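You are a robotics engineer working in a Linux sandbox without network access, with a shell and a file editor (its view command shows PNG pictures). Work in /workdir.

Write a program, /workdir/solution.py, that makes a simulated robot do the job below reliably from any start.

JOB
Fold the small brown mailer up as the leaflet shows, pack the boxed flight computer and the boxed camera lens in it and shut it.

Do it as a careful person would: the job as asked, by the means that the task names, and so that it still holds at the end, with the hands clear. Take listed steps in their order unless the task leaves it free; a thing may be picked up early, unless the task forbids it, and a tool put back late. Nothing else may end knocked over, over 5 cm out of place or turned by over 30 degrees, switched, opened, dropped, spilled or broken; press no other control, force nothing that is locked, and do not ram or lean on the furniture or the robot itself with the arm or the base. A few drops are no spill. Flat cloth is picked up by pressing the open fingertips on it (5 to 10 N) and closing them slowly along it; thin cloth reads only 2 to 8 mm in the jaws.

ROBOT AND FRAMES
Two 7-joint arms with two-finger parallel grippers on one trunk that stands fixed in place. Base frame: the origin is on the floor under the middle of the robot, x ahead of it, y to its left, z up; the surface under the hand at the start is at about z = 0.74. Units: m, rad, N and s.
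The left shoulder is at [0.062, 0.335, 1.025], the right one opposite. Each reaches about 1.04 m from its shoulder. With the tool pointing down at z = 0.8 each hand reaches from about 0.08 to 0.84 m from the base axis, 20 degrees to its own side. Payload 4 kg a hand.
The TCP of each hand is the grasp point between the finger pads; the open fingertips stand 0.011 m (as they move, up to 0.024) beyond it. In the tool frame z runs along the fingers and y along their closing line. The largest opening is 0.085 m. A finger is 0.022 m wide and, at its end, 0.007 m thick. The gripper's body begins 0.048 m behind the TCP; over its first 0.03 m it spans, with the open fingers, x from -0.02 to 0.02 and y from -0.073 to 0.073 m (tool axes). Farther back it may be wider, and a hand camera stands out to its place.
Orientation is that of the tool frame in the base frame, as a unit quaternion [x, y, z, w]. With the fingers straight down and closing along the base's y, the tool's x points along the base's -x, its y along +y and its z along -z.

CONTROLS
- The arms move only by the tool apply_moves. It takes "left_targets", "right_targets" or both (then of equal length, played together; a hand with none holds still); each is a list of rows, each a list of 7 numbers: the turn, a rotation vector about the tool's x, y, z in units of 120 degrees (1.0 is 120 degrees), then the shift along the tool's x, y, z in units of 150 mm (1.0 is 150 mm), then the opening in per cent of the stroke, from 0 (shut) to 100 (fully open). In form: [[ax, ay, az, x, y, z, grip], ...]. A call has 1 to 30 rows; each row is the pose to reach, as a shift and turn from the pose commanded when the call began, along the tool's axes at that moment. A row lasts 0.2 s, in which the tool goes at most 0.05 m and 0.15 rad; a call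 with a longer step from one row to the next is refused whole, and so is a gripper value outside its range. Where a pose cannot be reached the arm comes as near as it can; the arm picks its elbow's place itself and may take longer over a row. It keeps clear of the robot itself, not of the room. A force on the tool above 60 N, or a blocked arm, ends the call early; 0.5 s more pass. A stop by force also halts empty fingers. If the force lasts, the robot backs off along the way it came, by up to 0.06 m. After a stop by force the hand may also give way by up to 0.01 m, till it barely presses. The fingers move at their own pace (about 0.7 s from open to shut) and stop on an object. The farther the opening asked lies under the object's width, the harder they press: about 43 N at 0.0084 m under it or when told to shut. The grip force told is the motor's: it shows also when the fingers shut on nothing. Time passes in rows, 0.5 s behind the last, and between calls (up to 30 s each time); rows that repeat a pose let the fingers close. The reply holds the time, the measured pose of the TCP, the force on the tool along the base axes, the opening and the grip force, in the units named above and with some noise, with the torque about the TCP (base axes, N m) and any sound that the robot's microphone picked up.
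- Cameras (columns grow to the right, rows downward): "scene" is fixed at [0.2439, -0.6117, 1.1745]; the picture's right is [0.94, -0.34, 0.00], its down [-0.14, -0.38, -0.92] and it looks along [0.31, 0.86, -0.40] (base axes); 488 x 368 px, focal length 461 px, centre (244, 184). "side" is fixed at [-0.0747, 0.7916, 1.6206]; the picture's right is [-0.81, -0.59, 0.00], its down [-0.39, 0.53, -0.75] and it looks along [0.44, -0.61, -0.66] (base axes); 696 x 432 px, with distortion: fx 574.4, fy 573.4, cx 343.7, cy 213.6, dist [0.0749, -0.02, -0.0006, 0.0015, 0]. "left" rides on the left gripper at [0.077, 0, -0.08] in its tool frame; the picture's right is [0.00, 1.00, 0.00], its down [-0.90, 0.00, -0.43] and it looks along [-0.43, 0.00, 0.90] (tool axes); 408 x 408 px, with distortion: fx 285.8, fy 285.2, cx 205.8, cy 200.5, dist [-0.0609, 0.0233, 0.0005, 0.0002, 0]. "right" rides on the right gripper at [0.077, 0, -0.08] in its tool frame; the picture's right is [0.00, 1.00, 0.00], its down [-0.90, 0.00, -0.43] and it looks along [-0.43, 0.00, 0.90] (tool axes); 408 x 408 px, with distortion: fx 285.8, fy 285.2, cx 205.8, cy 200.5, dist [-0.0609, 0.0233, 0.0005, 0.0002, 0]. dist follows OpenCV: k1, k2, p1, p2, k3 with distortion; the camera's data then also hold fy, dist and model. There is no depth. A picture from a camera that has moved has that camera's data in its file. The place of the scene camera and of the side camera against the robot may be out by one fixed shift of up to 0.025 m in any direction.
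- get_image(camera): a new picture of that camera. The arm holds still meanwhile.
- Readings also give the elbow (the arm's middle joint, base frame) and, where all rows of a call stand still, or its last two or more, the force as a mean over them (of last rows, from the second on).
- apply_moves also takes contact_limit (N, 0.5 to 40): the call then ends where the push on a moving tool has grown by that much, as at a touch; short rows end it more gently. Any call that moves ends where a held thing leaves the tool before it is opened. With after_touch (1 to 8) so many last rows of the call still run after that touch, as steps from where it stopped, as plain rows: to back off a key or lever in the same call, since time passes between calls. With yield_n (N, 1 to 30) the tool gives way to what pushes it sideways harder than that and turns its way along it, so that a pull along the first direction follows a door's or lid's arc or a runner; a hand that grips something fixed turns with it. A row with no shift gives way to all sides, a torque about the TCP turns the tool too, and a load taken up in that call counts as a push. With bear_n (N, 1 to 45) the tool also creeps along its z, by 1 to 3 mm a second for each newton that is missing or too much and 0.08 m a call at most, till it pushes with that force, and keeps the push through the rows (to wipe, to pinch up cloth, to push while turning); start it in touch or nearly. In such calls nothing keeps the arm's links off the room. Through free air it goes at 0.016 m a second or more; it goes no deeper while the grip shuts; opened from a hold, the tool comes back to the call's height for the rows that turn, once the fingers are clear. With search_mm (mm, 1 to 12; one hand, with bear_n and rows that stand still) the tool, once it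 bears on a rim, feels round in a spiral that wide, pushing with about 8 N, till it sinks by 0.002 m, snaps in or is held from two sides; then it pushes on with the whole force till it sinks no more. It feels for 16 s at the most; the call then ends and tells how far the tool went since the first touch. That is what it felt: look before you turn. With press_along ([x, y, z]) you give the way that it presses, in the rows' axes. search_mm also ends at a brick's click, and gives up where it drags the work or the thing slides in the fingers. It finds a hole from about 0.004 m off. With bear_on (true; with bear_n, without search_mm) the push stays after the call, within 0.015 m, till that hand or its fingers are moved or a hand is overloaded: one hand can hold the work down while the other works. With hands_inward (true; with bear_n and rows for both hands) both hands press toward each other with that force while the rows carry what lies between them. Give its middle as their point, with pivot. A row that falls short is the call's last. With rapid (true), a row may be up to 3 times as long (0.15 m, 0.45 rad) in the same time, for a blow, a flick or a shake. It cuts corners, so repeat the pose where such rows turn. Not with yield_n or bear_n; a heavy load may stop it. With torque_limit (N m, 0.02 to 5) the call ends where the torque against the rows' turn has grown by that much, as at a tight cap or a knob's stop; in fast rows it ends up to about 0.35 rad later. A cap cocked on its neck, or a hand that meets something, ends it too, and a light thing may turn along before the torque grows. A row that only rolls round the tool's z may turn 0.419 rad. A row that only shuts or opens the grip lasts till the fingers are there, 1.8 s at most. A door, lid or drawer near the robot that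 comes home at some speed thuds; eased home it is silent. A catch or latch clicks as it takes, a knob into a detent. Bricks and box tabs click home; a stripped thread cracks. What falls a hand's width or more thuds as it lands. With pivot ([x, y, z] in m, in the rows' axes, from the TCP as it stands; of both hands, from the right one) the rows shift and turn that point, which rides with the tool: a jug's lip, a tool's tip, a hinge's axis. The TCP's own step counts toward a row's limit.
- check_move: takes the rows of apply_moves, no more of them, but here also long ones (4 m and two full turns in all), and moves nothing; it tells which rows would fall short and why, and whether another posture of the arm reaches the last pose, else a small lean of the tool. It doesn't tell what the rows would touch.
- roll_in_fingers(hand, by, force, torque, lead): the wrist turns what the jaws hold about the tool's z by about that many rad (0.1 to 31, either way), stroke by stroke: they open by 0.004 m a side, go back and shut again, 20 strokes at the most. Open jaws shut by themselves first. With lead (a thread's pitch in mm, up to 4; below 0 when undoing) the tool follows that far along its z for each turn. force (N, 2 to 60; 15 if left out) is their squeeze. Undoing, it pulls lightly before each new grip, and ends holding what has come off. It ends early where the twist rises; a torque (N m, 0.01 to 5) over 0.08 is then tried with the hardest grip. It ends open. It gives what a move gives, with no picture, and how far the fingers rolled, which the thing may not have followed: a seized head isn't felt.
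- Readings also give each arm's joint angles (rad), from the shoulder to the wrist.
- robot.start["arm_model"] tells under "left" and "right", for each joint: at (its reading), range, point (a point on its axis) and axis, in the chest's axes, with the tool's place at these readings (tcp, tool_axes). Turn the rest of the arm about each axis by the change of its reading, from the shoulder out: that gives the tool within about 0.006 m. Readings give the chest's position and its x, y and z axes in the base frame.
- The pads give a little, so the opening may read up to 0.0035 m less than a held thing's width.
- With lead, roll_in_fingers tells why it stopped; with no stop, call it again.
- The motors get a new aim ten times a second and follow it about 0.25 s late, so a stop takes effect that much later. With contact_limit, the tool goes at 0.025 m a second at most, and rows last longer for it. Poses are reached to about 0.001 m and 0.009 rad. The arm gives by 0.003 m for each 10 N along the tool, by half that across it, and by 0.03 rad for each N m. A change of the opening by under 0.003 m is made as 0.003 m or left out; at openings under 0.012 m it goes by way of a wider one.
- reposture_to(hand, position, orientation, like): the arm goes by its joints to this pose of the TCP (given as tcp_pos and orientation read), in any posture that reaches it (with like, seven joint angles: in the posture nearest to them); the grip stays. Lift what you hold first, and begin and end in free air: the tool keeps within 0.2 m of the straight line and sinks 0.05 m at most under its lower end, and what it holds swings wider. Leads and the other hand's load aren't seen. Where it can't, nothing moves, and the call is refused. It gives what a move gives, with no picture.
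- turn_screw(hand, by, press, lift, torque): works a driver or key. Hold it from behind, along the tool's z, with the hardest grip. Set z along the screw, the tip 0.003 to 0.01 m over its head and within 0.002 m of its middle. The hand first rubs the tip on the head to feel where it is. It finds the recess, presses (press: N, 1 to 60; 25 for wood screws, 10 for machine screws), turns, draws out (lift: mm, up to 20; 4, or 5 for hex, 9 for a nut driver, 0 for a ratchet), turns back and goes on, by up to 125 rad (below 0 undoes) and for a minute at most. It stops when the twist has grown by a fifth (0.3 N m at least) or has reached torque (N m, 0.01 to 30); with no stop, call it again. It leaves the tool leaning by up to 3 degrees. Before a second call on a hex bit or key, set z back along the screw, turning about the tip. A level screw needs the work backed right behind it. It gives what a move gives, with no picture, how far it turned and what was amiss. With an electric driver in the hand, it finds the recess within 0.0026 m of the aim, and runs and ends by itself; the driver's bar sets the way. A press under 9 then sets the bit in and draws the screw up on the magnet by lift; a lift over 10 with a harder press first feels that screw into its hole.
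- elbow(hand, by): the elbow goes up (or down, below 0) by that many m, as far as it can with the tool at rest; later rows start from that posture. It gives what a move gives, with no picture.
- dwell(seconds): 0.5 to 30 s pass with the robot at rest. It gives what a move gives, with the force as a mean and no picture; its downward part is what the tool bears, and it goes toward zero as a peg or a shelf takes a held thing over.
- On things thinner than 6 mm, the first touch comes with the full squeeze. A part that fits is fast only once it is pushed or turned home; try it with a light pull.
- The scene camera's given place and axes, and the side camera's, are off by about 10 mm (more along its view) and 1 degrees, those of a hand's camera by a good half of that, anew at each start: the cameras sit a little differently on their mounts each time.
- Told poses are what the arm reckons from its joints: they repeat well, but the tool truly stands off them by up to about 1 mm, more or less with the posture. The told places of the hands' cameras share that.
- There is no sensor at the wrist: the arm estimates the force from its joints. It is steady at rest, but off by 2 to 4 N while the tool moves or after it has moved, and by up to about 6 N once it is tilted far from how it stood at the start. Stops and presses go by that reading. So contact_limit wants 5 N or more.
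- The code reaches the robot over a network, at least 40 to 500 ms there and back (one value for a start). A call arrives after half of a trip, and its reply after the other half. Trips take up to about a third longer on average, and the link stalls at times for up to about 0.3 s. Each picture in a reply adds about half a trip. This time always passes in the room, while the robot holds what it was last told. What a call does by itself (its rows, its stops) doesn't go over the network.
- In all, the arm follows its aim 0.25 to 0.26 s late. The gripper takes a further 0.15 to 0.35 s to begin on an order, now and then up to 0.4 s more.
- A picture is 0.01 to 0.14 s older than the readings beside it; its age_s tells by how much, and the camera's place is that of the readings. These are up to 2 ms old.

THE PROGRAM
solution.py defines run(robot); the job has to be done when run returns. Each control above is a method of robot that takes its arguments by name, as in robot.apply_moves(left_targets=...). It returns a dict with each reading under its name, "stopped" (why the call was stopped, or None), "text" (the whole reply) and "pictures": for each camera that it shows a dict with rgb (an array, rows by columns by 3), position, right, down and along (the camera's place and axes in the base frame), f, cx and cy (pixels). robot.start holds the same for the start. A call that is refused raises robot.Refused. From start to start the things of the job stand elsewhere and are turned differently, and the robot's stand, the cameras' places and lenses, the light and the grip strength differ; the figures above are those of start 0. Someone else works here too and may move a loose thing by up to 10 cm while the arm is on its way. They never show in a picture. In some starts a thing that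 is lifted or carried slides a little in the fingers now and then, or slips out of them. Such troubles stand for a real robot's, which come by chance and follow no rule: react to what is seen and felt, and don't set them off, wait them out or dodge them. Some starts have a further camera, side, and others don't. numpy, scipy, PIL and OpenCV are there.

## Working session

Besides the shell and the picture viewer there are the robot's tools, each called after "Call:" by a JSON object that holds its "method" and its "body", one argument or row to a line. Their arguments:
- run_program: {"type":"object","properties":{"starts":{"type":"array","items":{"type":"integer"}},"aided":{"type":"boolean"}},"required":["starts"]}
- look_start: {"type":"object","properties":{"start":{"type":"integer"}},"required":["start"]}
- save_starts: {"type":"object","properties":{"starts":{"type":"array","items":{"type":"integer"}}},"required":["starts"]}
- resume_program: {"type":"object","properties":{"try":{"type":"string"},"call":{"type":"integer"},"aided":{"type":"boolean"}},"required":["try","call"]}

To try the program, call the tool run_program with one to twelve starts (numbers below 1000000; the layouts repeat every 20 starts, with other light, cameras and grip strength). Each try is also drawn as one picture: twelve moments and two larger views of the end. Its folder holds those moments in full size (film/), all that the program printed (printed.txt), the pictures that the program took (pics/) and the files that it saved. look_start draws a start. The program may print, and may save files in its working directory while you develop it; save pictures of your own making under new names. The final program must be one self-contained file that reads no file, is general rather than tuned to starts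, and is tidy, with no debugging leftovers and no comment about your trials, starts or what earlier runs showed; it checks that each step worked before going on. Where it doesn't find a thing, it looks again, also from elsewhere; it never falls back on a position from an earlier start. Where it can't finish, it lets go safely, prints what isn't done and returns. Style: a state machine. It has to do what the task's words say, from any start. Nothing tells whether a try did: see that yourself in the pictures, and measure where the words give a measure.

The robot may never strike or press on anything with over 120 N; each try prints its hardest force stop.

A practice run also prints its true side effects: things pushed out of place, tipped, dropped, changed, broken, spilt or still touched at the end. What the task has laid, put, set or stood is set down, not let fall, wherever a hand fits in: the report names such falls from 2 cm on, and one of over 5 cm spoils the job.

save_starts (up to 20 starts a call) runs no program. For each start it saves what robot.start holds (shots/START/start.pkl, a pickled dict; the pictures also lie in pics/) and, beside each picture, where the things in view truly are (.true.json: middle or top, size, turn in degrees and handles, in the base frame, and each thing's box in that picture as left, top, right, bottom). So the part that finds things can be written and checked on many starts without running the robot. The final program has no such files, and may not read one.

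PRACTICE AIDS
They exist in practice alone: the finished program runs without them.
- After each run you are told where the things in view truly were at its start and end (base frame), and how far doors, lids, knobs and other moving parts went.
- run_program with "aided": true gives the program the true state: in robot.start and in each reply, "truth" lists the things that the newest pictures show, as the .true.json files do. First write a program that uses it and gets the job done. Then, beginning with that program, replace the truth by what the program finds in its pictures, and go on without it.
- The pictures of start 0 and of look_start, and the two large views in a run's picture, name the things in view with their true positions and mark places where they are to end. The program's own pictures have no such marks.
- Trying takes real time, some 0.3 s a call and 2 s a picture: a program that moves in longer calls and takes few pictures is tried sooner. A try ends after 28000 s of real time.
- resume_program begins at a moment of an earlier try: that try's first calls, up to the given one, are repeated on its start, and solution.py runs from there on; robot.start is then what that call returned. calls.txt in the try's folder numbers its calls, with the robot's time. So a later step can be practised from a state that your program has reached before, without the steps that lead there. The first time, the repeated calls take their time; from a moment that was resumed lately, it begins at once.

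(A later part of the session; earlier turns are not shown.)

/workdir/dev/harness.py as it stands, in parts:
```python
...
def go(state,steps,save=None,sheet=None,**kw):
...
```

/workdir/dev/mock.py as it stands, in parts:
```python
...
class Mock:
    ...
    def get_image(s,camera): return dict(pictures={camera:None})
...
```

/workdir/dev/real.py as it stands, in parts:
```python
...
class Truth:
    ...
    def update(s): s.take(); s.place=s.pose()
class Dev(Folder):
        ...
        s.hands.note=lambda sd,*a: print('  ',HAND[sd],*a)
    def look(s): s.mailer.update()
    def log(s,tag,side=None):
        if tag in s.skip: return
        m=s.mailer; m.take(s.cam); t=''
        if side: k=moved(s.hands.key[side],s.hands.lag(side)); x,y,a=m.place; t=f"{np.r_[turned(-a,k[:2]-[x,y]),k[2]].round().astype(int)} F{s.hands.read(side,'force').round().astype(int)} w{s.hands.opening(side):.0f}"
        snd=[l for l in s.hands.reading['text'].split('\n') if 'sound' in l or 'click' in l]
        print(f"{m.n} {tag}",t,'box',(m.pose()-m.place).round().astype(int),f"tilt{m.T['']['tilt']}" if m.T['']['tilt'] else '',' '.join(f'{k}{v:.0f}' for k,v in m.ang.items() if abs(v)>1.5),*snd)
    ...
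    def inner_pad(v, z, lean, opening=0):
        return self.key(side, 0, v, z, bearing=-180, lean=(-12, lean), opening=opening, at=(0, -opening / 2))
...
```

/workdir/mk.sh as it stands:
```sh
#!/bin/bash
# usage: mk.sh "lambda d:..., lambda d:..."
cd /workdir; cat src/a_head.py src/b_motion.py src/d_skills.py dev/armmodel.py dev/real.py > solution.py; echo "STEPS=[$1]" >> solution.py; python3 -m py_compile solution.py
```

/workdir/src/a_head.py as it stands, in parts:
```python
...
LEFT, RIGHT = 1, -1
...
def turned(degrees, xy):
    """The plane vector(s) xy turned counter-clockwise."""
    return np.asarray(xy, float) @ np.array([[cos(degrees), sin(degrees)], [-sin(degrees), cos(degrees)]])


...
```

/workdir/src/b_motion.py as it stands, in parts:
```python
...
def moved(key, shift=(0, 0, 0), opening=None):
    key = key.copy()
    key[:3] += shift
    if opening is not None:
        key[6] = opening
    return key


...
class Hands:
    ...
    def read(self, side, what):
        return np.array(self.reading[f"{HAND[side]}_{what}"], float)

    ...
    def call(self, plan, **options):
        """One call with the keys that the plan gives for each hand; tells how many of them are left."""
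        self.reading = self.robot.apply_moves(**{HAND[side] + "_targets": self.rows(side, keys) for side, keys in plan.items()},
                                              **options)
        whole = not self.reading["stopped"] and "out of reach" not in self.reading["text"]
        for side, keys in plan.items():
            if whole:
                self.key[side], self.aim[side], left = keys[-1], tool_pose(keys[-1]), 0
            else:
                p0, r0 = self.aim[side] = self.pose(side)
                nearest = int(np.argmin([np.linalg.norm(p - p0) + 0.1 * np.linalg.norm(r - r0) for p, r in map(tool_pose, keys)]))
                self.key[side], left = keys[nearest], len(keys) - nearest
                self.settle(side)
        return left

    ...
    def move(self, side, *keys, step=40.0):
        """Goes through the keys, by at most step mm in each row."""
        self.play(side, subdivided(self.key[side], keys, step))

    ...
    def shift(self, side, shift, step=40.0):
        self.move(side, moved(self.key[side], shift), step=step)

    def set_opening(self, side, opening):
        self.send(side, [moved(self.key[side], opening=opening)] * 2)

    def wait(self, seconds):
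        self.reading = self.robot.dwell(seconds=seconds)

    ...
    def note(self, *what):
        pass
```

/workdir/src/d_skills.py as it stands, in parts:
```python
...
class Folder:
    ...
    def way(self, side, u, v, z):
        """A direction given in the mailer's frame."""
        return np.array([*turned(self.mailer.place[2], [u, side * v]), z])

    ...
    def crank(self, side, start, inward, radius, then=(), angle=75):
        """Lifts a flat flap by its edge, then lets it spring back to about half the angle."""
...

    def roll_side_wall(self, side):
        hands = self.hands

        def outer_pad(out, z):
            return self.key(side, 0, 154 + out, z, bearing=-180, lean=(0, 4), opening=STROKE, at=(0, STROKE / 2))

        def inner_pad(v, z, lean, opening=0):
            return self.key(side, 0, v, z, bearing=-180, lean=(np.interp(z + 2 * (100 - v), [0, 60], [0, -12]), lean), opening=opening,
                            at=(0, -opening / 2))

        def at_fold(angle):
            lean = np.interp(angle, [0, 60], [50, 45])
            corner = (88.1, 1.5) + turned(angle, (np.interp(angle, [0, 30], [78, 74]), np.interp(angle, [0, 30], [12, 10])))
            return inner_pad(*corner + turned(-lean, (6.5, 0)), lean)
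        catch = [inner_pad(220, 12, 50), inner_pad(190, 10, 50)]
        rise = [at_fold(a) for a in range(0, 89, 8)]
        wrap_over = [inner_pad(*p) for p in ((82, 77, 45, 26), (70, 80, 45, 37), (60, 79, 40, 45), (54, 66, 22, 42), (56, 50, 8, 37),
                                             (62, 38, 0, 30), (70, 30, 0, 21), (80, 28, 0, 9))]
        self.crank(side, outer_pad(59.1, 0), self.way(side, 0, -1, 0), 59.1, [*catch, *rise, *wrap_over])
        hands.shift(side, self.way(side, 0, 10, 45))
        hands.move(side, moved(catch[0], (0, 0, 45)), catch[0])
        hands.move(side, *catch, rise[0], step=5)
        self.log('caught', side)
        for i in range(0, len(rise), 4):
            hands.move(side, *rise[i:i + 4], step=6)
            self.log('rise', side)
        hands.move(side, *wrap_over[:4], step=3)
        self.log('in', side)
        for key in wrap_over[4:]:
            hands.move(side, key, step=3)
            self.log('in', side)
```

View /tmp/a.png

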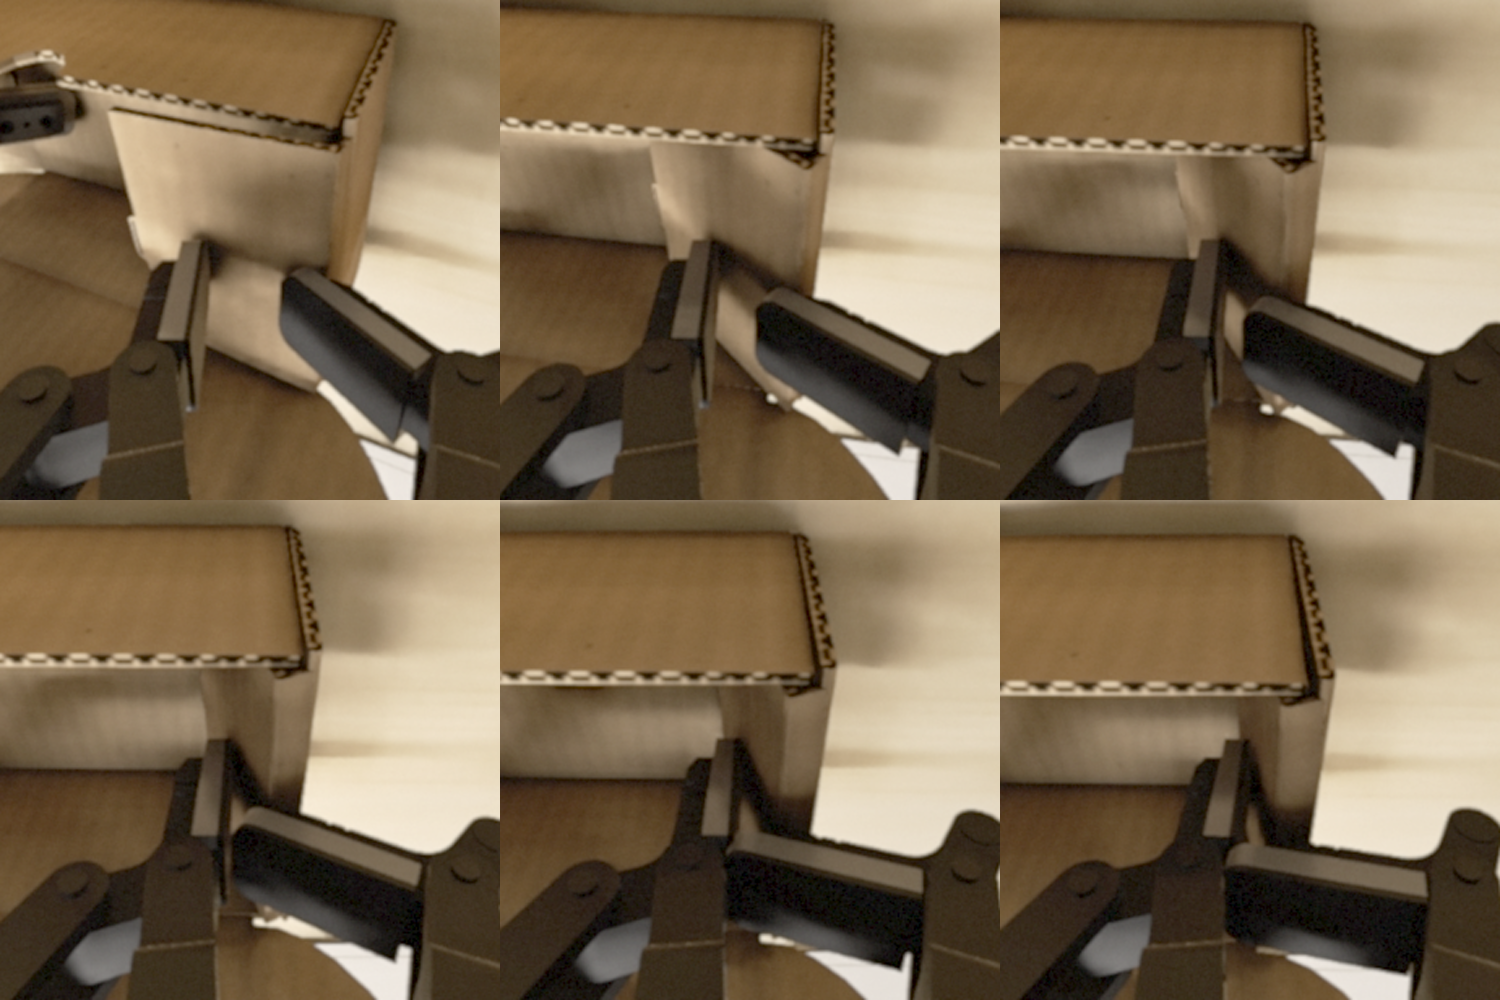

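```bash
cd /workdir; awk '$1>77 && /get_image/ {n++; printf "%d:%d ", n, $1}' runs/028_start6/calls.txt; python3 - <<'E'
s=open('src/d_skills.py').read()
i=s.index("        def at_fold(angle):")
s=s[:i]+'''        def at_fold(angle):
            corner = (88.1, 1.5) + turned(angle, (np.interp(angle, [0, 30], [78, 74]), np.interp(angle, [0, 30], [12, 10])))
            return inner_pad(*corner + turned(-49, (6.5, 0)), 49)
        catch = [inner_pad(220, 12, 49), inner_pad(190, 10, 49)]
        rise = [at_fold(a) for a in range(0, 65, 8)]
        wrap_over = [inner_pad(*p) for p in ((104, 78, 48, 42), (83, 80, 45, 42), (65, 76, 38, 42), (54, 66, 22, 42), (56, 50, 8, 37),
                                             (62, 38, 0, 30), (70, 30, 0, 21), (80, 28, 0, 9))]
        if not resume:
            self.crank(side, outer_pad(59.1, 0), self.way(side, 0, -1, 0), 59.1, [*catch, *rise, *wrap_over])
        hands.shift(side, self.way(side, 0, 10, 45))
        hands.move(side, moved(catch[0], (0, 0, 45)), catch[0])
        hands.move(side, *catch, *rise, step=6)
        self.log('rise', side)
        hands.set_opening(side, 42)
        self.log('open', side)
        for key in wrap_over:
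            hands.move(side, key, step=3)
            self.log('in', side)
        self.look('left')
'''
s=s.replace("def roll_side_wall(self, side):","def roll_side_wall(self, side, resume=False):")
open('src/d_skills.py','w').write(s)
s=open('dev/real.py').read()
s=s[:s.index('def exp')]
s=s.replace("def look(s): s.mailer.update()","def look(s,cam=None): s.r.get_image(camera=cam) if cam else s.mailer.update()")
open('dev/real.py','w').write(s)
s=open('dev/harness.py').read()
s=s.replace("def look(s): s.mailer.update()","def look(s,cam=None): s.mailer.update()")
open('dev/harness.py','w').write(s)
E
cat > /tmp/t.py <<'E'
exec(open('/workdir/dev/harness.py').read())
d=go('ears',[lambda d:d.roll_side_wall(LEFT)],'side1',mu_pad=0.7)
E
python3 /tmp/t.py | cut -c1-230; ./mk.sh "lambda d:d.roll_side_wall(LEFT,True)"
```

```text
1:78 2:94 3:95 4:100 5:102 6:105 7:112 8:114 9:116 10:118 11:120 12:124 13:130 14:137 15:139 16:140 17:145 18:147 19:148 20:153 21:155 22:158 23:160 24:161 25:174 26:178 27:180 28:182 29:184 30:186 31:188 32:190 33:192 34:194 35:195 36:196    left approach 0.91 1.48
   reposture left [ 0.81  0.25  0.96  1.78  2.85 -1.24  0.21]
[111] released [ -0.  209.4  36.4] F[0. 0. 0.] w85.0 box [ 0.  -0.4 -0. ] tilt0 fw89 bw91 l-8 t22 lfe87 lbe87 liw31 rfe-13 rbe-15 
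       base/R.padn:37.8 L.padp/table:6.1 L.padp/liw:12.2
[155] rise [  0.2 116.8  68.9] F[0.7 3.4 4.8] w0.1 box [ 0.  -0.4 -0. ] tilt0 fw89 bw91 l-8 t22 lfe87 lbe88 low63 lwt14 liw40 rfe-13 rbe-15 
       base/R.padn:37.8 L.backn/liw:2.3 lbe/low:0.3 L.padn/liw:5.8 lfe/low:0.3
[159] open [  0.1 116.3  67.6] F[0.2 1.6 0.4] w41.9 box [ 0.  -0.4 -0. ] tilt0 fw89 bw91 l-8 t22 lfe88 lbe89 low72 lwt7 liw38 rfe-13 rbe-15 
       base/R.padn:37.8 lfe/low:0.3 lbe/low:0.2 L.padn/liw:2.5
[167] in [ -0.2 104.6  79. ] F[-0.8  1.9  3.4] w42.1 box [ 0.  -0.4 -0. ] tilt0 fw89 bw91 l-8 t22 lfe88 lbe89 low69 lwt12 liw41 rfe-13 rbe-15 
       base/R.padn:37.8 lbe/low:0.2 L.padn/liw:3.7
[177] in [-0.2 83.5 80.5] F[-0.7  1.5  1.6] w42.0 box [ 0.  -0.4 -0. ] tilt0 fw89 bw91 l-8 t22 lfe89 lbe89 low85 lwt11 liw39 rfe-13 rbe-15 
       base/R.padn:37.8 lfe/low:0.3 lbe/low:0.3 L.padn/liw:3.6
[186] in [-0.  66.  76.8] F[-0.1  3.2  2.4] w41.9 box [ 0.  -0.4 -0. ] tilt0 fw89 bw91 l-8 t22 lfe90 lbe90 low89 lwt30 liw43 rfe-13 rbe-15 
       base/R.padn:37.8 lfe/low:0.3 lbe/low:0.3 L.padn/liw:5.1 llw/lwt:7.5
[193] in [-0.  54.6 67. ] F[-0.1  1.8  3. ] w42.0 box [ 0.  -0.5 -0. ] tilt0 fw89 bw90 l-8 t22 lfe90 lbe90 low90 lwt46 liw47 rfe-13 rbe-15 
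       base/R.padn:37.8 lfe/low:1.4 llw/lwt:5.2 lbe/low:1.6 L.padn/liw:4.3
[201] in [ 0.  56.1 51.3] F[0.  0.3 4.1] w37.0 box [ 0.  -0.5 -0. ] tilt0 fw89 bw91 l-8 t22 lfe90 lbe90 low90 lwt66 liw56 rfe-13 rbe-15 
       base/R.padn:37.8 lfe/low:0.5 lbe/low:0.4 L.padn/liw:4.8 llw/lwt:0.3 bw/lwt:12.1
[208] in [ 0.  61.6 39.5] F[ 0.1 -1.4  4.8] w30.1 box [ 0.  -0.4 -0. ] tilt0 fw89 bw91 l-8 t22 lfe89 lbe89 low88 lwt77 liw66 rfe-13 rbe-15 
       base/R.padn:37.8 lfe/low:0.4 bw/lwt:11.4 lbe/low:0.4 L.padn/liw:5.1 lfe/liw:1.6 lbe/liw:5.9
[214] in [ 0.1 69.4 31.8] F[ 0.3 -2.1  5.6] w21.3 box [ 0.  -0.4 -0. ] tilt0 fw89 bw91 l-8 t22 lfe89 lbe90 low89 lwt74 liw87 rfe-13 rbe-15 
       base/R.padn:37.8 lfe/low:0.7 lfe/liw:6.1 bw/lwt:20.4 lbe/low:0.6 lbe/liw:9.5 L.padp/low:2.3 L.padn/liw:5.9
[220] in [ 0.2 80.  30.1] F[ 0.7 -0.1  7.1] w10.0 box [ 0.  -0.4 -0. ] tilt0 fw89 bw91 l-8 t22 lfe90 lbe90 low90 lwt70 liw108 rfe-13 rbe-15 
       base/R.padn:37.8 lfe/low:1.4 lfe/liw:16.4 bw/lwt:55.1 lbe/low:1.0 lbe/liw:19.2 L.padp/low:8.2 L.padn/liw:8.2
[220] end  box [0. 0. 0.] tilt0 fw89 bw91 l-8 t22 lfe90 lbe90 low90 lwt70 liw108 rfe-13 rbe-15 
       
worst {'left': (np.float64(0.97), array([ 1.12,  0.76,  0.74,  1.93,  2.38, -0.55,  0.05])), 'right': (np.float64(0.06), array([ 0.11, -0.03,  0.01,  1.87,  0.  ,  1.29, -0.1 ]))} time 44
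7s real
```

Call:
{"method": "resume_program", "body": {
  "try": "028_start6",
  "call": 174,
  "aided": true
}}

```text
start 6: the program ran to its end; ended at 526 s after 26 calls; force stops 0; side effects: returns box is still touched; returns box left inner is still touched; returns box left roll is still touched; picture: runs/030_start6/film.png
truly, at the start (base frame, m): small brown mailer middle [0.428, 0.009, 0.741], turned -82.0 degrees; boxed flight computer middle [0.388, 0.304, 0.748], turned -28.0 degrees; small brown mailer inside top [0.432, 0.01, 0.743], turned -82.0 degrees; boxed camera lens middle [0.397, -0.291, 0.748], turned 134.0 degrees; small brown mailer right inner wall middle [0.453, -0.172, 0.741], turned to -0.0 degrees (shut 90.0, open 0.0); small brown mailer right wall top middle [0.448, -0.14, 0.741], turned to -0.0 degrees (shut 90.0, open 0.0); small brown mailer right back ear middle [0.521, -0.086, 0.741], turned to 0.0 degrees (shut 90.0, open 0.0); small brown mailer right outer wall middle [0.444, -0.108, 0.741], turned to -0.0 degrees (shut 90.0, open 0.0); small brown mailer right lid wing middle [0.6, -0.067, 0.741], turned to 0.0 degrees (shut 90.0, open 0.0); small brown mailer right front ear middle [0.364, -0.108, 0.741], turned to -0.0 degrees (shut 90.0, open 0.0); small brown mailer back wall middle [0.508, 0.02, 0.741], turned to -0.0 degrees (shut 90.0, open 0.0); small brown mailer left inner wall middle [0.404, 0.191, 0.741], turned to -0.0 degrees (shut 90.0, open 0.0); small brown mailer left wall top middle [0.408, 0.159, 0.741], turned to -0.0 degrees (shut 90.0, open 0.0); small brown mailer lid middle [0.587, 0.031, 0.741], turned to -0.0 degrees (shut 90.0, open 0.0); small brown mailer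 left outer wall middle [0.412, 0.126, 0.741], turned to -0.0 degrees (shut 90.0, open 0.0); small brown mailer left back ear middle [0.493, 0.127, 0.741], turned to 0.0 degrees (shut 90.0, open 0.0)
truly, at the end (base frame, m): small brown mailer middle [0.48, 0.004, 0.741], turned -88.0 degrees; boxed flight computer middle [0.388, 0.304, 0.748], turned -28.0 degrees; small brown mailer inside top [0.484, 0.004, 0.743], turned -88.0 degrees; boxed camera lens middle [0.397, -0.291, 0.748], turned 134.0 degrees; small brown mailer left wall top middle [0.477, 0.092, 0.802], turned to 67.1 degrees (shut 90.0, open 0.0); small brown mailer left inner wall middle [0.478, 0.073, 0.779], turned to 82.9 degrees (shut 90.0, open 0.0); small brown mailer left outer wall middle [0.477, 0.094, 0.771], turned to 87.3 degrees (shut 90.0, open 0.0); small brown mailer left front ear middle [0.449, 0.088, 0.769], turned to 89.3 degrees (shut 90.0, open 0.0); small brown mailer left back ear middle [0.506, 0.09, 0.77], turned to 89.2 degrees (shut 90.0, open 0.0); small brown mailer right outer wall middle [0.484, -0.114, 0.742], turned to 0.3 degrees (shut 90.0, open 0.0); small brown mailer right front ear middle [0.42, -0.102, 0.77], turned to -33.3 degrees (shut 90.0, open 0.0); small brown mailer front wall middle [0.429, 0.002, 0.771], turned to 91.4 degrees (shut 90.0, open 0.0); small brown mailer right back ear middle [0.541, -0.101, 0.77], turned to -16.3 degrees (shut 90.0, open 0.0); small brown mailer left lid wing middle [0.528, 0.104, 0.851], turned to 0.2 degrees (shut 90.0, open 0.0); small brown mailer back wall middle [0.531, 0.006, 0.771], turned to 89.6 degrees (shut 90.0, open 0.0); small brown mailer right wall top middle [0.485, -0.147, 0.742], turned to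 0.2 degrees (shut 90.0, open 0.0)
truly, parts that move: small brown mailer right inner wall turns from 90 (shut) to 0 (open) degrees: -0 at the start, -0 to 0.1 on the way, 0 at the end; small brown mailer right wall top turns from 90 (shut) to 0 (open) degrees: -0 at the start, -0 to 0.3 on the way, 0.2 at the end; small brown mailer right back ear turns from 90 (shut) to 0 (open) degrees: 0 at the start, -34.6 to 0 on the way, -16.3 at the end; small brown mailer right outer wall turns from 90 (shut) to 0 (open) degrees: -0 at the start, -0 to 0.3 on the way, 0.3 at the end; small brown mailer right lid wing turns from 90 (shut) to 0 (open) degrees: 0 at the start, 0 to 0.1 on the way, 0.1 at the end; small brown mailer right front ear turns from 90 (shut) to 0 (open) degrees: -0 at the start, -61.5 to -0 on the way, -33.3 at the end; small brown mailer back wall turns from 90 (shut) to 0 (open) degrees: -0 at the start, -0 to 150 on the way, 89.6 at the end; small brown mailer left inner wall turns from 90 (shut) to 0 (open) degrees: -0 at the start, -0 to 94.6 on the way, 82.9 at the end
2 rise [  0 116  68] F[1 2 2] w0 box [0 1 0]  bw90 fw93 lbe89 lfe91 liw65 low59 lwt8 rbe-16 rfe-33
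3 open [  0 117  69] F[-1  1  3] w43 box [0 1 0]  bw90 fw93 lbe89 lfe91 liw79 low45 lwt11 rbe-16 rfe-33
4 in [ -1 105  79] F[-1  1  4] w44 box [0 1 0]  bw90 fw93 lbe89 lfe91 liw85 low44 lwt10 rbe-16 rfe-33
5 in [ 1 84 81] F[2 1 3] w45 box [0 1 0]  bw90 fw93 lbe89 lfe91 liw79 low65 lwt10 rbe-16 rfe-33
6 in [ 1 65 78] F[3 0 3] w45 box [0 1 0]  bw90 fw93 lbe89 lfe91 liw78 low81 lwt9 rbe-16 rfe-33
7 in [ 0 53 68] F[ 2 -1  5] w45 box [0 1 0]  bw90 fw93 lbe90 lfe91 liw86 low90 lwt10 rbe-16 rfe-33
8 in [ 2 58 54] F[0 5 9] w42 box [0 1 0]  bw90 fw92 lbe90 lfe91 liw93 low90 lwt29 rbe-16 rfe-33
9 in [ 3 67 43] F[ 2  8 12] w36 box [0 1 0]  bw90 fw91 lbe91 lfe91 liw88 low90 lwt65 rbe-16 rfe-33
10 in [ 1 66 36] F[ 0 -5 14] w34 box [0 1 0]  bw90 fw91 lbe89 lfe89 liw84 low87 lwt66 rbe-16 rfe-33
11 in [ 1 72 36] F[  0 -11  14] w34 box [0 1 0]  bw90 fw91 lbe89 lfe89 liw83 low87 lwt67 rbe-16 rfe-33
13 end  box [0 0 0]  bw90 fw91 lbe89 lfe89 liw83 low87 lwt67 rbe-16 rfe-33
[480.   4.   2.] clock 523.2
```

```bash
cd /workdir; cat > dev/hp.py <<'E'
import cv2,glob,numpy as np,sys
# hp.py run cam [last n] : contact sheet of hand-camera pictures
run=sorted(glob.glob(f'/workdir/runs/{sys.argv[1]}*'))[0]; cam=sys.argv[2]
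fs=sorted(glob.glob(f'{run}/pics/*_{cam}.png'))[-int(sys.argv[3]) if len(sys.argv)>3 else 0:]; print([f[-14:] for f in fs])
S=min(500,1500//min(len(fs),4))
ims=[cv2.resize((255*(cv2.imread(f)[80:408,40:368]/255.)**0.55).astype('u1'),(S,S),interpolation=cv2.INTER_CUBIC) for f in fs]
n=min(len(ims),4); ims+=[ims[0]*0]*(-len(ims)%n)
cv2.imwrite('/tmp/a.png',np.vstack([np.hstack(ims[i:i+n]) for i in range(0,len(ims),n)]))
E
python3 dev/hp.py 030 left 1
```

```text
['s/240_left.png']
```

View /tmp/a.png

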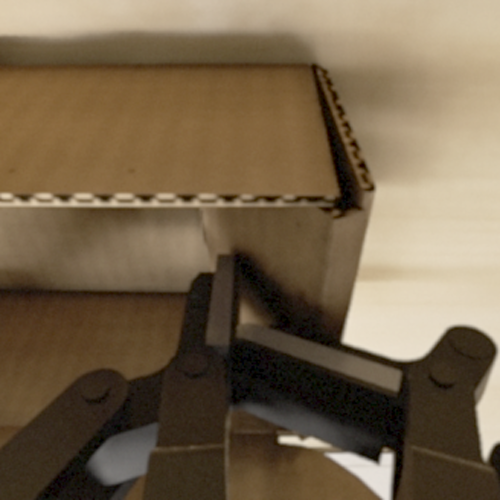

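```bash
cd /workdir; python3 - <<'E'
s=open('src/d_skills.py').read()
i=s.index("        def at_fold(angle):")
s=s[:i]+'''        def at_fold(angle, lean, opening=0):
            corner = (88.1, 1.5) + turned(angle, (np.interp(angle, [0, 30], [78, 74]), np.interp(angle, [0, 30], [12, 10])))
            return inner_pad(*corner + turned(-lean, (6.5, 0)), lean, opening)
        catch = [inner_pad(220, 12, 49), inner_pad(190, 10, 49)]
        rise = [at_fold(a, np.interp(a, [32, 72], [49, 27])) for a in range(0, 73, 8)]
        spread = [at_fold(72, 27, w) for w in range(12, 46, 3)]
        wrap_over = [inner_pad(*p) for p in ((103, 73, 46, 45), (86, 75, 46, 45), (70, 73, 45, 45), (58, 68, 32, 42), (54, 62, 22, 42),
                                             (56, 50, 8, 37), (62, 38, 0, 30), (70, 30, 0, 21), (80, 28, 0, 9))]
        if not resume:
            self.crank(side, outer_pad(59.1, 0), self.way(side, 0, -1, 0), 59.1, [*catch, *rise, *wrap_over])
        hands.shift(side, self.way(side, 0, 10, 45))
        hands.move(side, moved(catch[0], (0, 0, 45)), catch[0])
        hands.move(side, *catch, *rise, step=6)
        self.log('rise', side)
        hands.move(side, *spread)
        self.log('open', side)
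        self.look('left')
        for key in wrap_over:
            hands.move(side, key, step=3)
            self.log('in', side)
            self.look('left')
'''
open('src/d_skills.py','w').write(s)
E
./mk.sh "lambda d:d.roll_side_wall(LEFT,True)"
```

```text
(no output)
```

Call:
{"method": "resume_program", "body": {
  "try": "028_start6",
  "call": 174,
  "aided": true
}}

```text
start 6: the program ran to its end; ended at 538 s after 38 calls; force stops 0; side effects: returns box is still touched; returns box left side is still touched; returns box left inner is still touched; picture: runs/031_start6/film.png
truly, at the start (base frame, m): small brown mailer middle [0.428, 0.009, 0.741], turned -82.0 degrees; boxed flight computer middle [0.388, 0.304, 0.748], turned -28.0 degrees; small brown mailer inside top [0.432, 0.01, 0.743], turned -82.0 degrees; boxed camera lens middle [0.397, -0.291, 0.748], turned 134.0 degrees; small brown mailer right inner wall middle [0.453, -0.172, 0.741], turned to -0.0 degrees (shut 90.0, open 0.0); small brown mailer right wall top middle [0.448, -0.14, 0.741], turned to -0.0 degrees (shut 90.0, open 0.0); small brown mailer right back ear middle [0.521, -0.086, 0.741], turned to 0.0 degrees (shut 90.0, open 0.0); small brown mailer right outer wall middle [0.444, -0.108, 0.741], turned to -0.0 degrees (shut 90.0, open 0.0); small brown mailer right lid wing middle [0.6, -0.067, 0.741], turned to 0.0 degrees (shut 90.0, open 0.0); small brown mailer right front ear middle [0.364, -0.108, 0.741], turned to -0.0 degrees (shut 90.0, open 0.0); small brown mailer back wall middle [0.508, 0.02, 0.741], turned to -0.0 degrees (shut 90.0, open 0.0); small brown mailer left inner wall middle [0.404, 0.191, 0.741], turned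 to -0.0 degrees (shut 90.0, open 0.0); small brown mailer left wall top middle [0.408, 0.159, 0.741], turned to -0.0 degrees (shut 90.0, open 0.0); small brown mailer lid middle [0.587, 0.031, 0.741], turned to -0.0 degrees (shut 90.0, open 0.0); small brown mailer left outer wall middle [0.412, 0.126, 0.741], turned to -0.0 degrees (shut 90.0, open 0.0); small brown mailer left back ear middle [0.493, 0.127, 0.741], turned to 0.0 degrees (shut 90.0, open 0.0)
truly, at the end (base frame, m): small brown mailer middle [0.48, 0.004, 0.741], turned -88.0 degrees; boxed flight computer middle [0.388, 0.304, 0.748], turned -28.0 degrees; small brown mailer inside top [0.484, 0.004, 0.743], turned -88.0 degrees; boxed camera lens middle [0.397, -0.291, 0.748], turned 134.0 degrees; small brown mailer left wall top middle [0.477, 0.089, 0.803], turned to 46.7 degrees (shut 90.0, open 0.0); small brown mailer left inner wall middle [0.478, 0.083, 0.777], turned to 126.1 degrees (shut 90.0, open 0.0); small brown mailer left outer wall middle [0.477, 0.092, 0.771], turned to 90.5 degrees (shut 90.0, open 0.0); small brown mailer left front ear middle [0.449, 0.088, 0.769], turned to 90.2 degrees (shut 90.0, open 0.0); small brown mailer right outer wall middle [0.484, -0.114, 0.742], turned to 0.3 degrees (shut 90.0, open 0.0); small brown mailer right front ear middle [0.42, -0.102, 0.77], turned to -33.3 degrees (shut 90.0, open 0.0); small brown mailer front wall middle [0.429, 0.002, 0.771], turned to 91.5 degrees (shut 90.0, open 0.0); small brown mailer right back ear middle [0.541, -0.101, 0.769], turned to -16.3 degrees (shut 90.0, open 0.0); small brown mailer left lid wing middle [0.528, 0.104, 0.851], turned to 0.2 degrees (shut 90.0, open 0.0); small brown mailer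 back wall middle [0.532, 0.006, 0.771], turned to 89.7 degrees (shut 90.0, open 0.0); small brown mailer right wall top middle [0.485, -0.147, 0.742], turned to 0.2 degrees (shut 90.0, open 0.0); small brown mailer right lid wing middle [0.534, -0.093, 0.851], turned to 0.1 degrees (shut 90.0, open 0.0)
truly, parts that move: small brown mailer right inner wall turns from 90 (shut) to 0 (open) degrees: -0 at the start, -0 to -0 on the way, 0 at the end; small brown mailer right wall top turns from 90 (shut) to 0 (open) degrees: -0 at the start, -0 to 0.2 on the way, 0.2 at the end; small brown mailer right back ear turns from 90 (shut) to 0 (open) degrees: 0 at the start, -16.4 to 0 on the way, -16.3 at the end; small brown mailer right outer wall turns from 90 (shut) to 0 (open) degrees: -0 at the start, -0 to 0.3 on the way, 0.3 at the end; small brown mailer right lid wing turns from 90 (shut) to 0 (open) degrees: 0 at the start, 0 to 0.1 on the way, 0.1 at the end; small brown mailer right front ear turns from 90 (shut) to 0 (open) degrees: -0 at the start, -33.4 to -0 on the way, -33.3 at the end; small brown mailer back wall turns from 90 (shut) to 0 (open) degrees: -0 at the start, -0 to 89.8 on the way, 89.7 at the end; small brown mailer left inner wall turns from 90 (shut) to 0 (open) degrees: -0 at the start, -0 to 139.4 on the way, 126.1 at the end
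2 rise [  0 107  72] F[0 0 1] w0 box [0 1 0]  bw90 fw93 lbe89 lfe91 liw66 low66 lwt8 rbe-16 rfe-33
3 open [  0 107  73] F[0 0 2] w46 box [0 1 0]  bw90 fw93 lbe89 lfe91 liw65 low68 lwt7 rbe-16 rfe-33
4 in [  0 104  73] F[ 1 -2  0] w46 box [0 1 0]  bw90 fw93 lbe89 lfe91 liw59 low71 lwt6 rbe-16 rfe-33
5 in [ 0 86 75] F[ 1 -2  0] w46 box [0 1 0]  bw90 fw93 lbe89 lfe91 liw53 low86 lwt5 rbe-16 rfe-33
6 in [ 0 70 73] F[2 0 1] w46 box [0 1 0]  bw90 fw93 lbe90 lfe91 liw67 low90 lwt9 rbe-16 rfe-33
7 in [ 0 59 68] F[0 0 2] w43 box [0 1 0]  bw90 fw93 lbe90 lfe91 liw80 low90 lwt11 rbe-16 rfe-33
8 in [ 0 54 63] F[ 0 -3  2] w43 box [0 1 0]  bw90 fw93 lbe90 lfe91 liw90 low90 lwt11 rbe-16 rfe-33
9 in [ 0 56 51] F[ 0 -1  2] w38 box [0 1 0]  bw90 fw92 lbe90 lfe91 liw109 low90 lwt10 rbe-16 rfe-33
10 in [ 0 62 39] F[-1  0  3] w30 box [0 1 0]  bw90 fw92 lbe89 lfe91 liw131 low89 lwt9 rbe-16 rfe-33
11 in [ 0 69 33] F[ 0 -3  7] w22 box [0 1 0]  bw90 fw92 lbe90 lfe90 liw139 low90 lwt14 rbe-16 rfe-33
12 in [ 0 79 31] F[-1 -3  9] w15 box [0 1 0]  bw90 fw92 lbe90 lfe90 liw130 low90 lwt37 rbe-16 rfe-33
14 end  box [0 0 0]  bw90 fw92 lbe90 lfe90 liw127 low90 lwt46 rbe-16 rfe-33
[480.   4.   2.] clock 534.9
```

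```bash
cd /workdir; python3 dev/hp.py 031 left 4; tail -4 runs/031_start6/calls.txt
```

```text
['s/244_left.png', 's/247_left.png', 's/250_left.png', 's/253_left.png']
209 535.3 s get_image
210 536.0 s get_image
211 536.7 s get_image
212 537.3 s get_image
```

View /tmp/a.png

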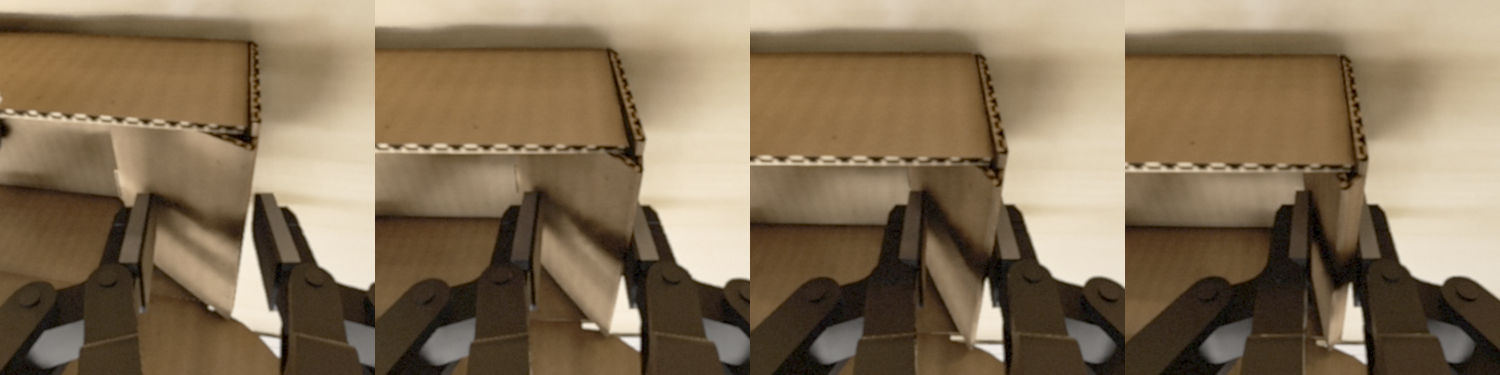

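```bash
cd /workdir; cat >> dev/real.py <<'E'
def exp(self,side=LEFT):
    hands=self.hands
    def L(t): self.log(t,side); print('    g',hands.read(side,'grasp_force'),[l for l in hands.reading['text'].split('\n') if 'icro' in l or 'ear' in l])
    hands.set_opening(side,0); L('shut'); hands.wait(2); L('wait'); self.look('left')
    for i in range(3):
        hands.shift(side,(0,0,-3),step=1); L('down')
    self.look('left')
    hands.set_opening(side,30); L('open'); hands.wait(1); L('wait')
    print(hands.reading['text'][-300:])
E
./mk.sh "exp"
```

```text
(no output)
```

Call:
{"method": "resume_program", "body": {
  "try": "031_start6",
  "call": 209,
  "aided": true
}}

```text
start 6: the program ran to its end; ended at 557 s after 19 calls; force stops 0; side effects: returns box is still touched; returns box left inner is still touched; picture: runs/032_start6/film.png
truly, at the start (base frame, m): small brown mailer middle [0.428, 0.009, 0.741], turned -82.0 degrees; boxed flight computer middle [0.388, 0.304, 0.748], turned -28.0 degrees; small brown mailer inside top [0.432, 0.01, 0.743], turned -82.0 degrees; boxed camera lens middle [0.397, -0.291, 0.748], turned 134.0 degrees; small brown mailer right inner wall middle [0.453, -0.172, 0.741], turned to -0.0 degrees (shut 90.0, open 0.0); small brown mailer right wall top middle [0.448, -0.14, 0.741], turned to -0.0 degrees (shut 90.0, open 0.0); small brown mailer right back ear middle [0.521, -0.086, 0.741], turned to 0.0 degrees (shut 90.0, open 0.0); small brown mailer right outer wall middle [0.444, -0.108, 0.741], turned to -0.0 degrees (shut 90.0, open 0.0); small brown mailer right lid wing middle [0.6, -0.067, 0.741], turned to 0.0 degrees (shut 90.0, open 0.0); small brown mailer right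 front ear middle [0.364, -0.108, 0.741], turned to -0.0 degrees (shut 90.0, open 0.0); small brown mailer back wall middle [0.508, 0.02, 0.741], turned to -0.0 degrees (shut 90.0, open 0.0); small brown mailer left inner wall middle [0.404, 0.191, 0.741], turned to -0.0 degrees (shut 90.0, open 0.0); small brown mailer left wall top middle [0.408, 0.159, 0.741], turned to -0.0 degrees (shut 90.0, open 0.0); small brown mailer lid middle [0.587, 0.031, 0.741], turned to -0.0 degrees (shut 90.0, open 0.0); small brown mailer left outer wall middle [0.412, 0.126, 0.741], turned to -0.0 degrees (shut 90.0, open 0.0); small brown mailer left back ear middle [0.493, 0.127, 0.741], turned to 0.0 degrees (shut 90.0, open 0.0)
truly, at the end (base frame, m): small brown mailer middle [0.48, 0.004, 0.741], turned -88.0 degrees; boxed flight computer middle [0.388, 0.304, 0.748], turned -28.0 degrees; small brown mailer inside top [0.484, 0.004, 0.743], turned -88.0 degrees; boxed camera lens middle [0.397, -0.291, 0.748], turned 134.0 degrees; small brown mailer left inner wall middle [0.478, 0.079, 0.778], turned to 115.7 degrees (shut 90.0, open 0.0); small brown mailer left outer wall middle [0.478, 0.093, 0.771], turned to 89.3 degrees (shut 90.0, open 0.0); small brown mailer left wall top middle [0.478, 0.09, 0.803], turned to 47.3 degrees (shut 90.0, open 0.0); small brown mailer left front ear middle [0.449, 0.088, 0.769], turned to 89.4 degrees (shut 90.0, open 0.0); small brown mailer right outer wall middle [0.484, -0.114, 0.742], turned to 0.3 degrees (shut 90.0, open 0.0); small brown mailer right front ear middle [0.42, -0.101, 0.77], turned to -33.3 degrees (shut 90.0, open 0.0); small brown mailer front wall middle [0.429, 0.003, 0.771], turned to 91.5 degrees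 (shut 90.0, open 0.0); small brown mailer right back ear middle [0.541, -0.101, 0.77], turned to -16.3 degrees (shut 90.0, open 0.0); small brown mailer back wall middle [0.532, 0.006, 0.771], turned to 89.8 degrees (shut 90.0, open 0.0); small brown mailer left lid wing middle [0.528, 0.104, 0.851], turned to 0.2 degrees (shut 90.0, open 0.0); small brown mailer right wall top middle [0.485, -0.147, 0.742], turned to 0.1 degrees (shut 90.0, open 0.0); small brown mailer right lid wing middle [0.534, -0.093, 0.851], turned to 0.1 degrees (shut 90.0, open 0.0)
truly, parts that move: small brown mailer right inner wall turns from 90 (shut) to 0 (open) degrees: -0 at the start, -0 to -0 on the way, 0 at the end; small brown mailer right wall top turns from 90 (shut) to 0 (open) degrees: -0 at the start, -0 to 0.2 on the way, 0.1 at the end; small brown mailer right back ear turns from 90 (shut) to 0 (open) degrees: 0 at the start, -16.4 to 0 on the way, -16.3 at the end; small brown mailer right outer wall turns from 90 (shut) to 0 (open) degrees: -0 at the start, -0 to 0.3 on the way, 0.3 at the end; small brown mailer right lid wing turns from 90 (shut) to 0 (open) degrees: 0 at the start, 0 to 0.1 on the way, 0.1 at the end; small brown mailer right front ear turns from 90 (shut) to 0 (open) degrees: -0 at the start, -33.4 to -0 on the way, -33.3 at the end; small brown mailer back wall turns from 90 (shut) to 0 (open) degrees: -0 at the start, -0 to 89.8 on the way, 89.8 at the end; small brown mailer left inner wall turns from 90 (shut) to 0 (open) degrees: -0 at the start, -0 to 139.4 on the way, 115.7 at the end
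2 shut [ 1 85 29] F[-1  0  5] w10 box [0 0 0]  bw90 fw92 lbe90 lfe90 liw124 low91 lwt54 rbe-16 rfe-33
    g 30.0 []
3 wait [ 1 85 28] F[0 1 4] w9 box [0 0 0]  bw90 fw92 lbe90 lfe90 liw122 low90 lwt58 rbe-16 rfe-33
    g 29.6 []
4 down [ 1 85 28] F[-1  2  9] w9 box [0 0 0]  bw90 fw92 lbe90 lfe90 liw121 low90 lwt58 rbe-16 rfe-33
    g 29.9 []
5 down [ 1 85 28] F[-2  3 16] w9 box [0 0 0]  bw90 fw92 lbe90 lfe90 liw120 low90 lwt59 rbe-16 rfe-33
    g 29.6 []
6 down [ 1 85 28] F[-5  4 24] w9 box [0 0 0]  bw90 fw92 lbe90 lfe90 liw120 low90 lwt59 rbe-16 rfe-33
    g 29.2 []
7 open [ 0 83 19] F[ 0 -2  0] w30 box [0 0 0]  bw90 fw92 lbe89 lfe89 liw116 low89 lwt47 rbe-16 rfe-33
    g 1.0 []
8 wait [ 0 83 19] F[ 0 -2  1] w30 box [0 0 0]  bw90 fw92 lbe89 lfe89 liw116 low89 lwt47 rbe-16 rfe-33
    g 0.4 []
: 38
right_moment: [0.37, 0.37, 0.24]
right_grip_width: 0.0
right_grasp_force: 23.9
right_joint angles: [0.63, 0.766, 0.36, 2.145, 1.215, -0.595, 1.449]
right_elbow: [0.2999, -0.1621, 1.327]
chest position: [-0.0006, 0.0, 1.0249]
chest axes: [[1.0, 0.0, 0.0006], [0.0, 1.0, 0.0], [-0.0006, 0.0, 1.0]]
10 end  box [0 0 0]  bw90 fw92 lbe89 lfe89 liw116 low89 lwt47 rbe-16 rfe-33
[480.    4.    1.6] clock 555.2
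```

```bash
cd /workdir; python3 - <<'E'
s=open('src/d_skills.py').read()
i=s.index("        self.log('rise', side)\n        hands.move(side, *spread)")
s=s[:i]+'''        hands.move(side, *spread)
        hands.move(side, *wrap_over[:-2], step=3)
        self.log('in', side)
        hands.move(side, *wrap_over[-2:], step=3)
        self.log('in', side)
        hands.set_opening(side, 0)
        hands.wait(2)
        self.log('shut', side)
'''
open('src/d_skills.py','w').write(s)
s=open('dev/real.py').read()
s=s[:s.index('def exp')]
s=s.replace("if 'sound' in l or 'click' in l]","if 'sound' in l or 'click' in l or 'thud' in l]")
s+='''def exp(self,side=LEFT):
    hands=self.hands
    def L(t): self.log(t,side)
    self.look('left')
    for i in range(3):
        hands.shift(side,(0,0,-3),step=1); L('down')
    self.look('left')
    hands.set_opening(side,30); L('open'); hands.wait(1); L('wait')
'''
open('dev/real.py','w').write(s)
s=open('src/b_motion.py').read()
s=s.replace('''        whole = not self.reading["stopped"]''','''        if "click" in self.reading["text"]: self.note(LEFT, [l for l in self.reading["text"].split("\\n") if "click" in l])
        whole = not self.reading["stopped"]''')
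open('src/b_motion.py','w').write(s)
E
./mk.sh "lambda d:d.roll_side_wall(LEFT),exp"
```

```text
(no output)
```

Call:
{"method": "resume_program", "body": {
  "try": "028_start6",
  "call": 148,
  "aided": true
}}

```text
start 6: the program ran to its end; ended at 496 s after 42 calls; force stops 0; side effects: returns box is still touched; returns box left inner is still touched; picture: runs/033_start6/film.png
truly, at the start (base frame, m): small brown mailer middle [0.428, 0.009, 0.741], turned -82.0 degrees; boxed flight computer middle [0.388, 0.304, 0.748], turned -28.0 degrees; small brown mailer inside top [0.432, 0.01, 0.743], turned -82.0 degrees; boxed camera lens middle [0.397, -0.291, 0.748], turned 134.0 degrees; small brown mailer right inner wall middle [0.453, -0.172, 0.741], turned to -0.0 degrees (shut 90.0, open 0.0); small brown mailer right wall top middle [0.448, -0.14, 0.741], turned to -0.0 degrees (shut 90.0, open 0.0); small brown mailer right back ear middle [0.521, -0.086, 0.741], turned to 0.0 degrees (shut 90.0, open 0.0); small brown mailer right outer wall middle [0.444, -0.108, 0.741], turned to -0.0 degrees (shut 90.0, open 0.0); small brown mailer right lid wing middle [0.6, -0.067, 0.741], turned to 0.0 degrees (shut 90.0, open 0.0); small brown mailer right front ear middle [0.364, -0.108, 0.741], turned to -0.0 degrees (shut 90.0, open 0.0); small brown mailer back wall middle [0.508, 0.02, 0.741], turned to -0.0 degrees (shut 90.0, open 0.0); small brown mailer left inner wall middle [0.404, 0.191, 0.741], turned to -0.0 degrees (shut 90.0, open 0.0); small brown mailer left wall top middle [0.408, 0.159, 0.741], turned to -0.0 degrees (shut 90.0, open 0.0); small brown mailer lid middle [0.587, 0.031, 0.741], turned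 to -0.0 degrees (shut 90.0, open 0.0); small brown mailer left outer wall middle [0.412, 0.126, 0.741], turned to -0.0 degrees (shut 90.0, open 0.0); small brown mailer left back ear middle [0.493, 0.127, 0.741], turned to 0.0 degrees (shut 90.0, open 0.0)
truly, at the end (base frame, m): small brown mailer middle [0.48, 0.004, 0.741], turned -88.0 degrees; boxed flight computer middle [0.388, 0.304, 0.748], turned -28.0 degrees; small brown mailer inside top [0.484, 0.004, 0.743], turned -88.0 degrees; boxed camera lens middle [0.397, -0.291, 0.748], turned 134.0 degrees; small brown mailer left inner wall middle [0.478, 0.079, 0.778], turned to 114.5 degrees (shut 90.0, open 0.0); small brown mailer left outer wall middle [0.477, 0.092, 0.771], turned to 89.3 degrees (shut 90.0, open 0.0); small brown mailer left wall top middle [0.477, 0.09, 0.803], turned to 49.3 degrees (shut 90.0, open 0.0); small brown mailer left front ear middle [0.447, 0.088, 0.771], turned to 89.4 degrees (shut 90.0, open 0.0); small brown mailer left back ear middle [0.51, 0.09, 0.772], turned to 89.3 degrees (shut 90.0, open 0.0); small brown mailer right outer wall middle [0.483, -0.114, 0.742], turned to 0.3 degrees (shut 90.0, open 0.0); small brown mailer right front ear middle [0.417, -0.102, 0.769], turned to -33.4 degrees (shut 90.0, open 0.0); small brown mailer front wall middle [0.427, 0.002, 0.771], turned to 86.4 degrees (shut 90.0, open 0.0); small brown mailer right back ear middle [0.544, -0.101, 0.769], turned to -16.4 degrees (shut 90.0, open 0.0); small brown mailer back wall middle [0.535, 0.005, 0.771], turned to 83.3 degrees (shut 90.0, open 0.0); small brown mailer right wall top middle [0.484, -0.147, 0.742], turned to 0.2 degrees (shut 90.0, open 0.0); small brown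 mailer left lid wing middle [0.54, 0.104, 0.85], turned to 0.2 degrees (shut 90.0, open 0.0)
truly, parts that move: small brown mailer right inner wall turns from 90 (shut) to 0 (open) degrees: -0 at the start, -0 to 0.1 on the way, 0 at the end; small brown mailer right wall top turns from 90 (shut) to 0 (open) degrees: -0 at the start, -0 to 0.3 on the way, 0.2 at the end; small brown mailer right back ear turns from 90 (shut) to 0 (open) degrees: 0 at the start, -34.6 to 0 on the way, -16.4 at the end; small brown mailer right outer wall turns from 90 (shut) to 0 (open) degrees: -0 at the start, -0 to 0.3 on the way, 0.3 at the end; small brown mailer right lid wing turns from 90 (shut) to 0 (open) degrees: 0 at the start, 0 to 0.1 on the way, 0.1 at the end; small brown mailer right front ear turns from 90 (shut) to 0 (open) degrees: -0 at the start, -61.5 to -0 on the way, -33.4 at the end; small brown mailer back wall turns from 90 (shut) to 0 (open) degrees: -0 at the start, -0 to 150 on the way, 83.3 at the end; small brown mailer left inner wall turns from 90 (shut) to 0 (open) degrees: -0 at the start, -0 to 130.5 on the way, 114.5 at the end
   left approach 0.93 2.7
2 released [  0 209  36] F[-1 -1  1] w85 box [1 0 0]  bw83 fw86 lbe89 lfe91 liw40 rbe-16 rfe-33
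3 in [ 0 62 40] F[-1 -1  3] w30 box [2 0 0]  bw83 fw86 lbe89 lfe91 liw129 low88 lwt10 rbe-16 rfe-33
4 in [ 0 78 32] F[ 0 -5  7] w16 box [2 0 0]  bw83 fw86 lbe90 lfe90 liw129 low90 lwt39 rbe-16 rfe-33
5 shut [ 0 81 29] F[ 0 -1  3] w9 box [2 0 0]  bw83 fw86 lbe90 lfe90 liw121 low90 lwt58 rbe-16 rfe-33
7 down [-2 81 29] F[-1  1  9] w9 box [0 0 0]  bw83 fw86 lbe90 lfe90 liw121 low90 lwt59 rbe-16 rfe-33
8 down [-2 81 29] F[-2  2 13] w9 box [0 0 0]  bw83 fw86 lbe90 lfe90 liw120 low90 lwt59 rbe-16 rfe-33
9 down [-2 81 29] F[-4  2 20] w9 box [0 0 0]  bw83 fw86 lbe90 lfe90 liw120 low90 lwt60 rbe-16 rfe-33
10 open [-3 80 20] F[ 0 -2  0] w30 box [0 1 0]  bw83 fw86 lbe89 lfe89 liw114 low89 lwt49 rbe-16 rfe-33
11 wait [-3 80 20] F[ 0 -2  1] w30 box [0 1 0]  bw83 fw86 lbe89 lfe89 liw114 low89 lwt49 rbe-16 rfe-33
13 end  box [0 0 0]  bw83 fw86 lbe89 lfe89 liw114 low89 lwt49 rbe-16 rfe-33
[480.    4.    1.6] clock 493.6
```

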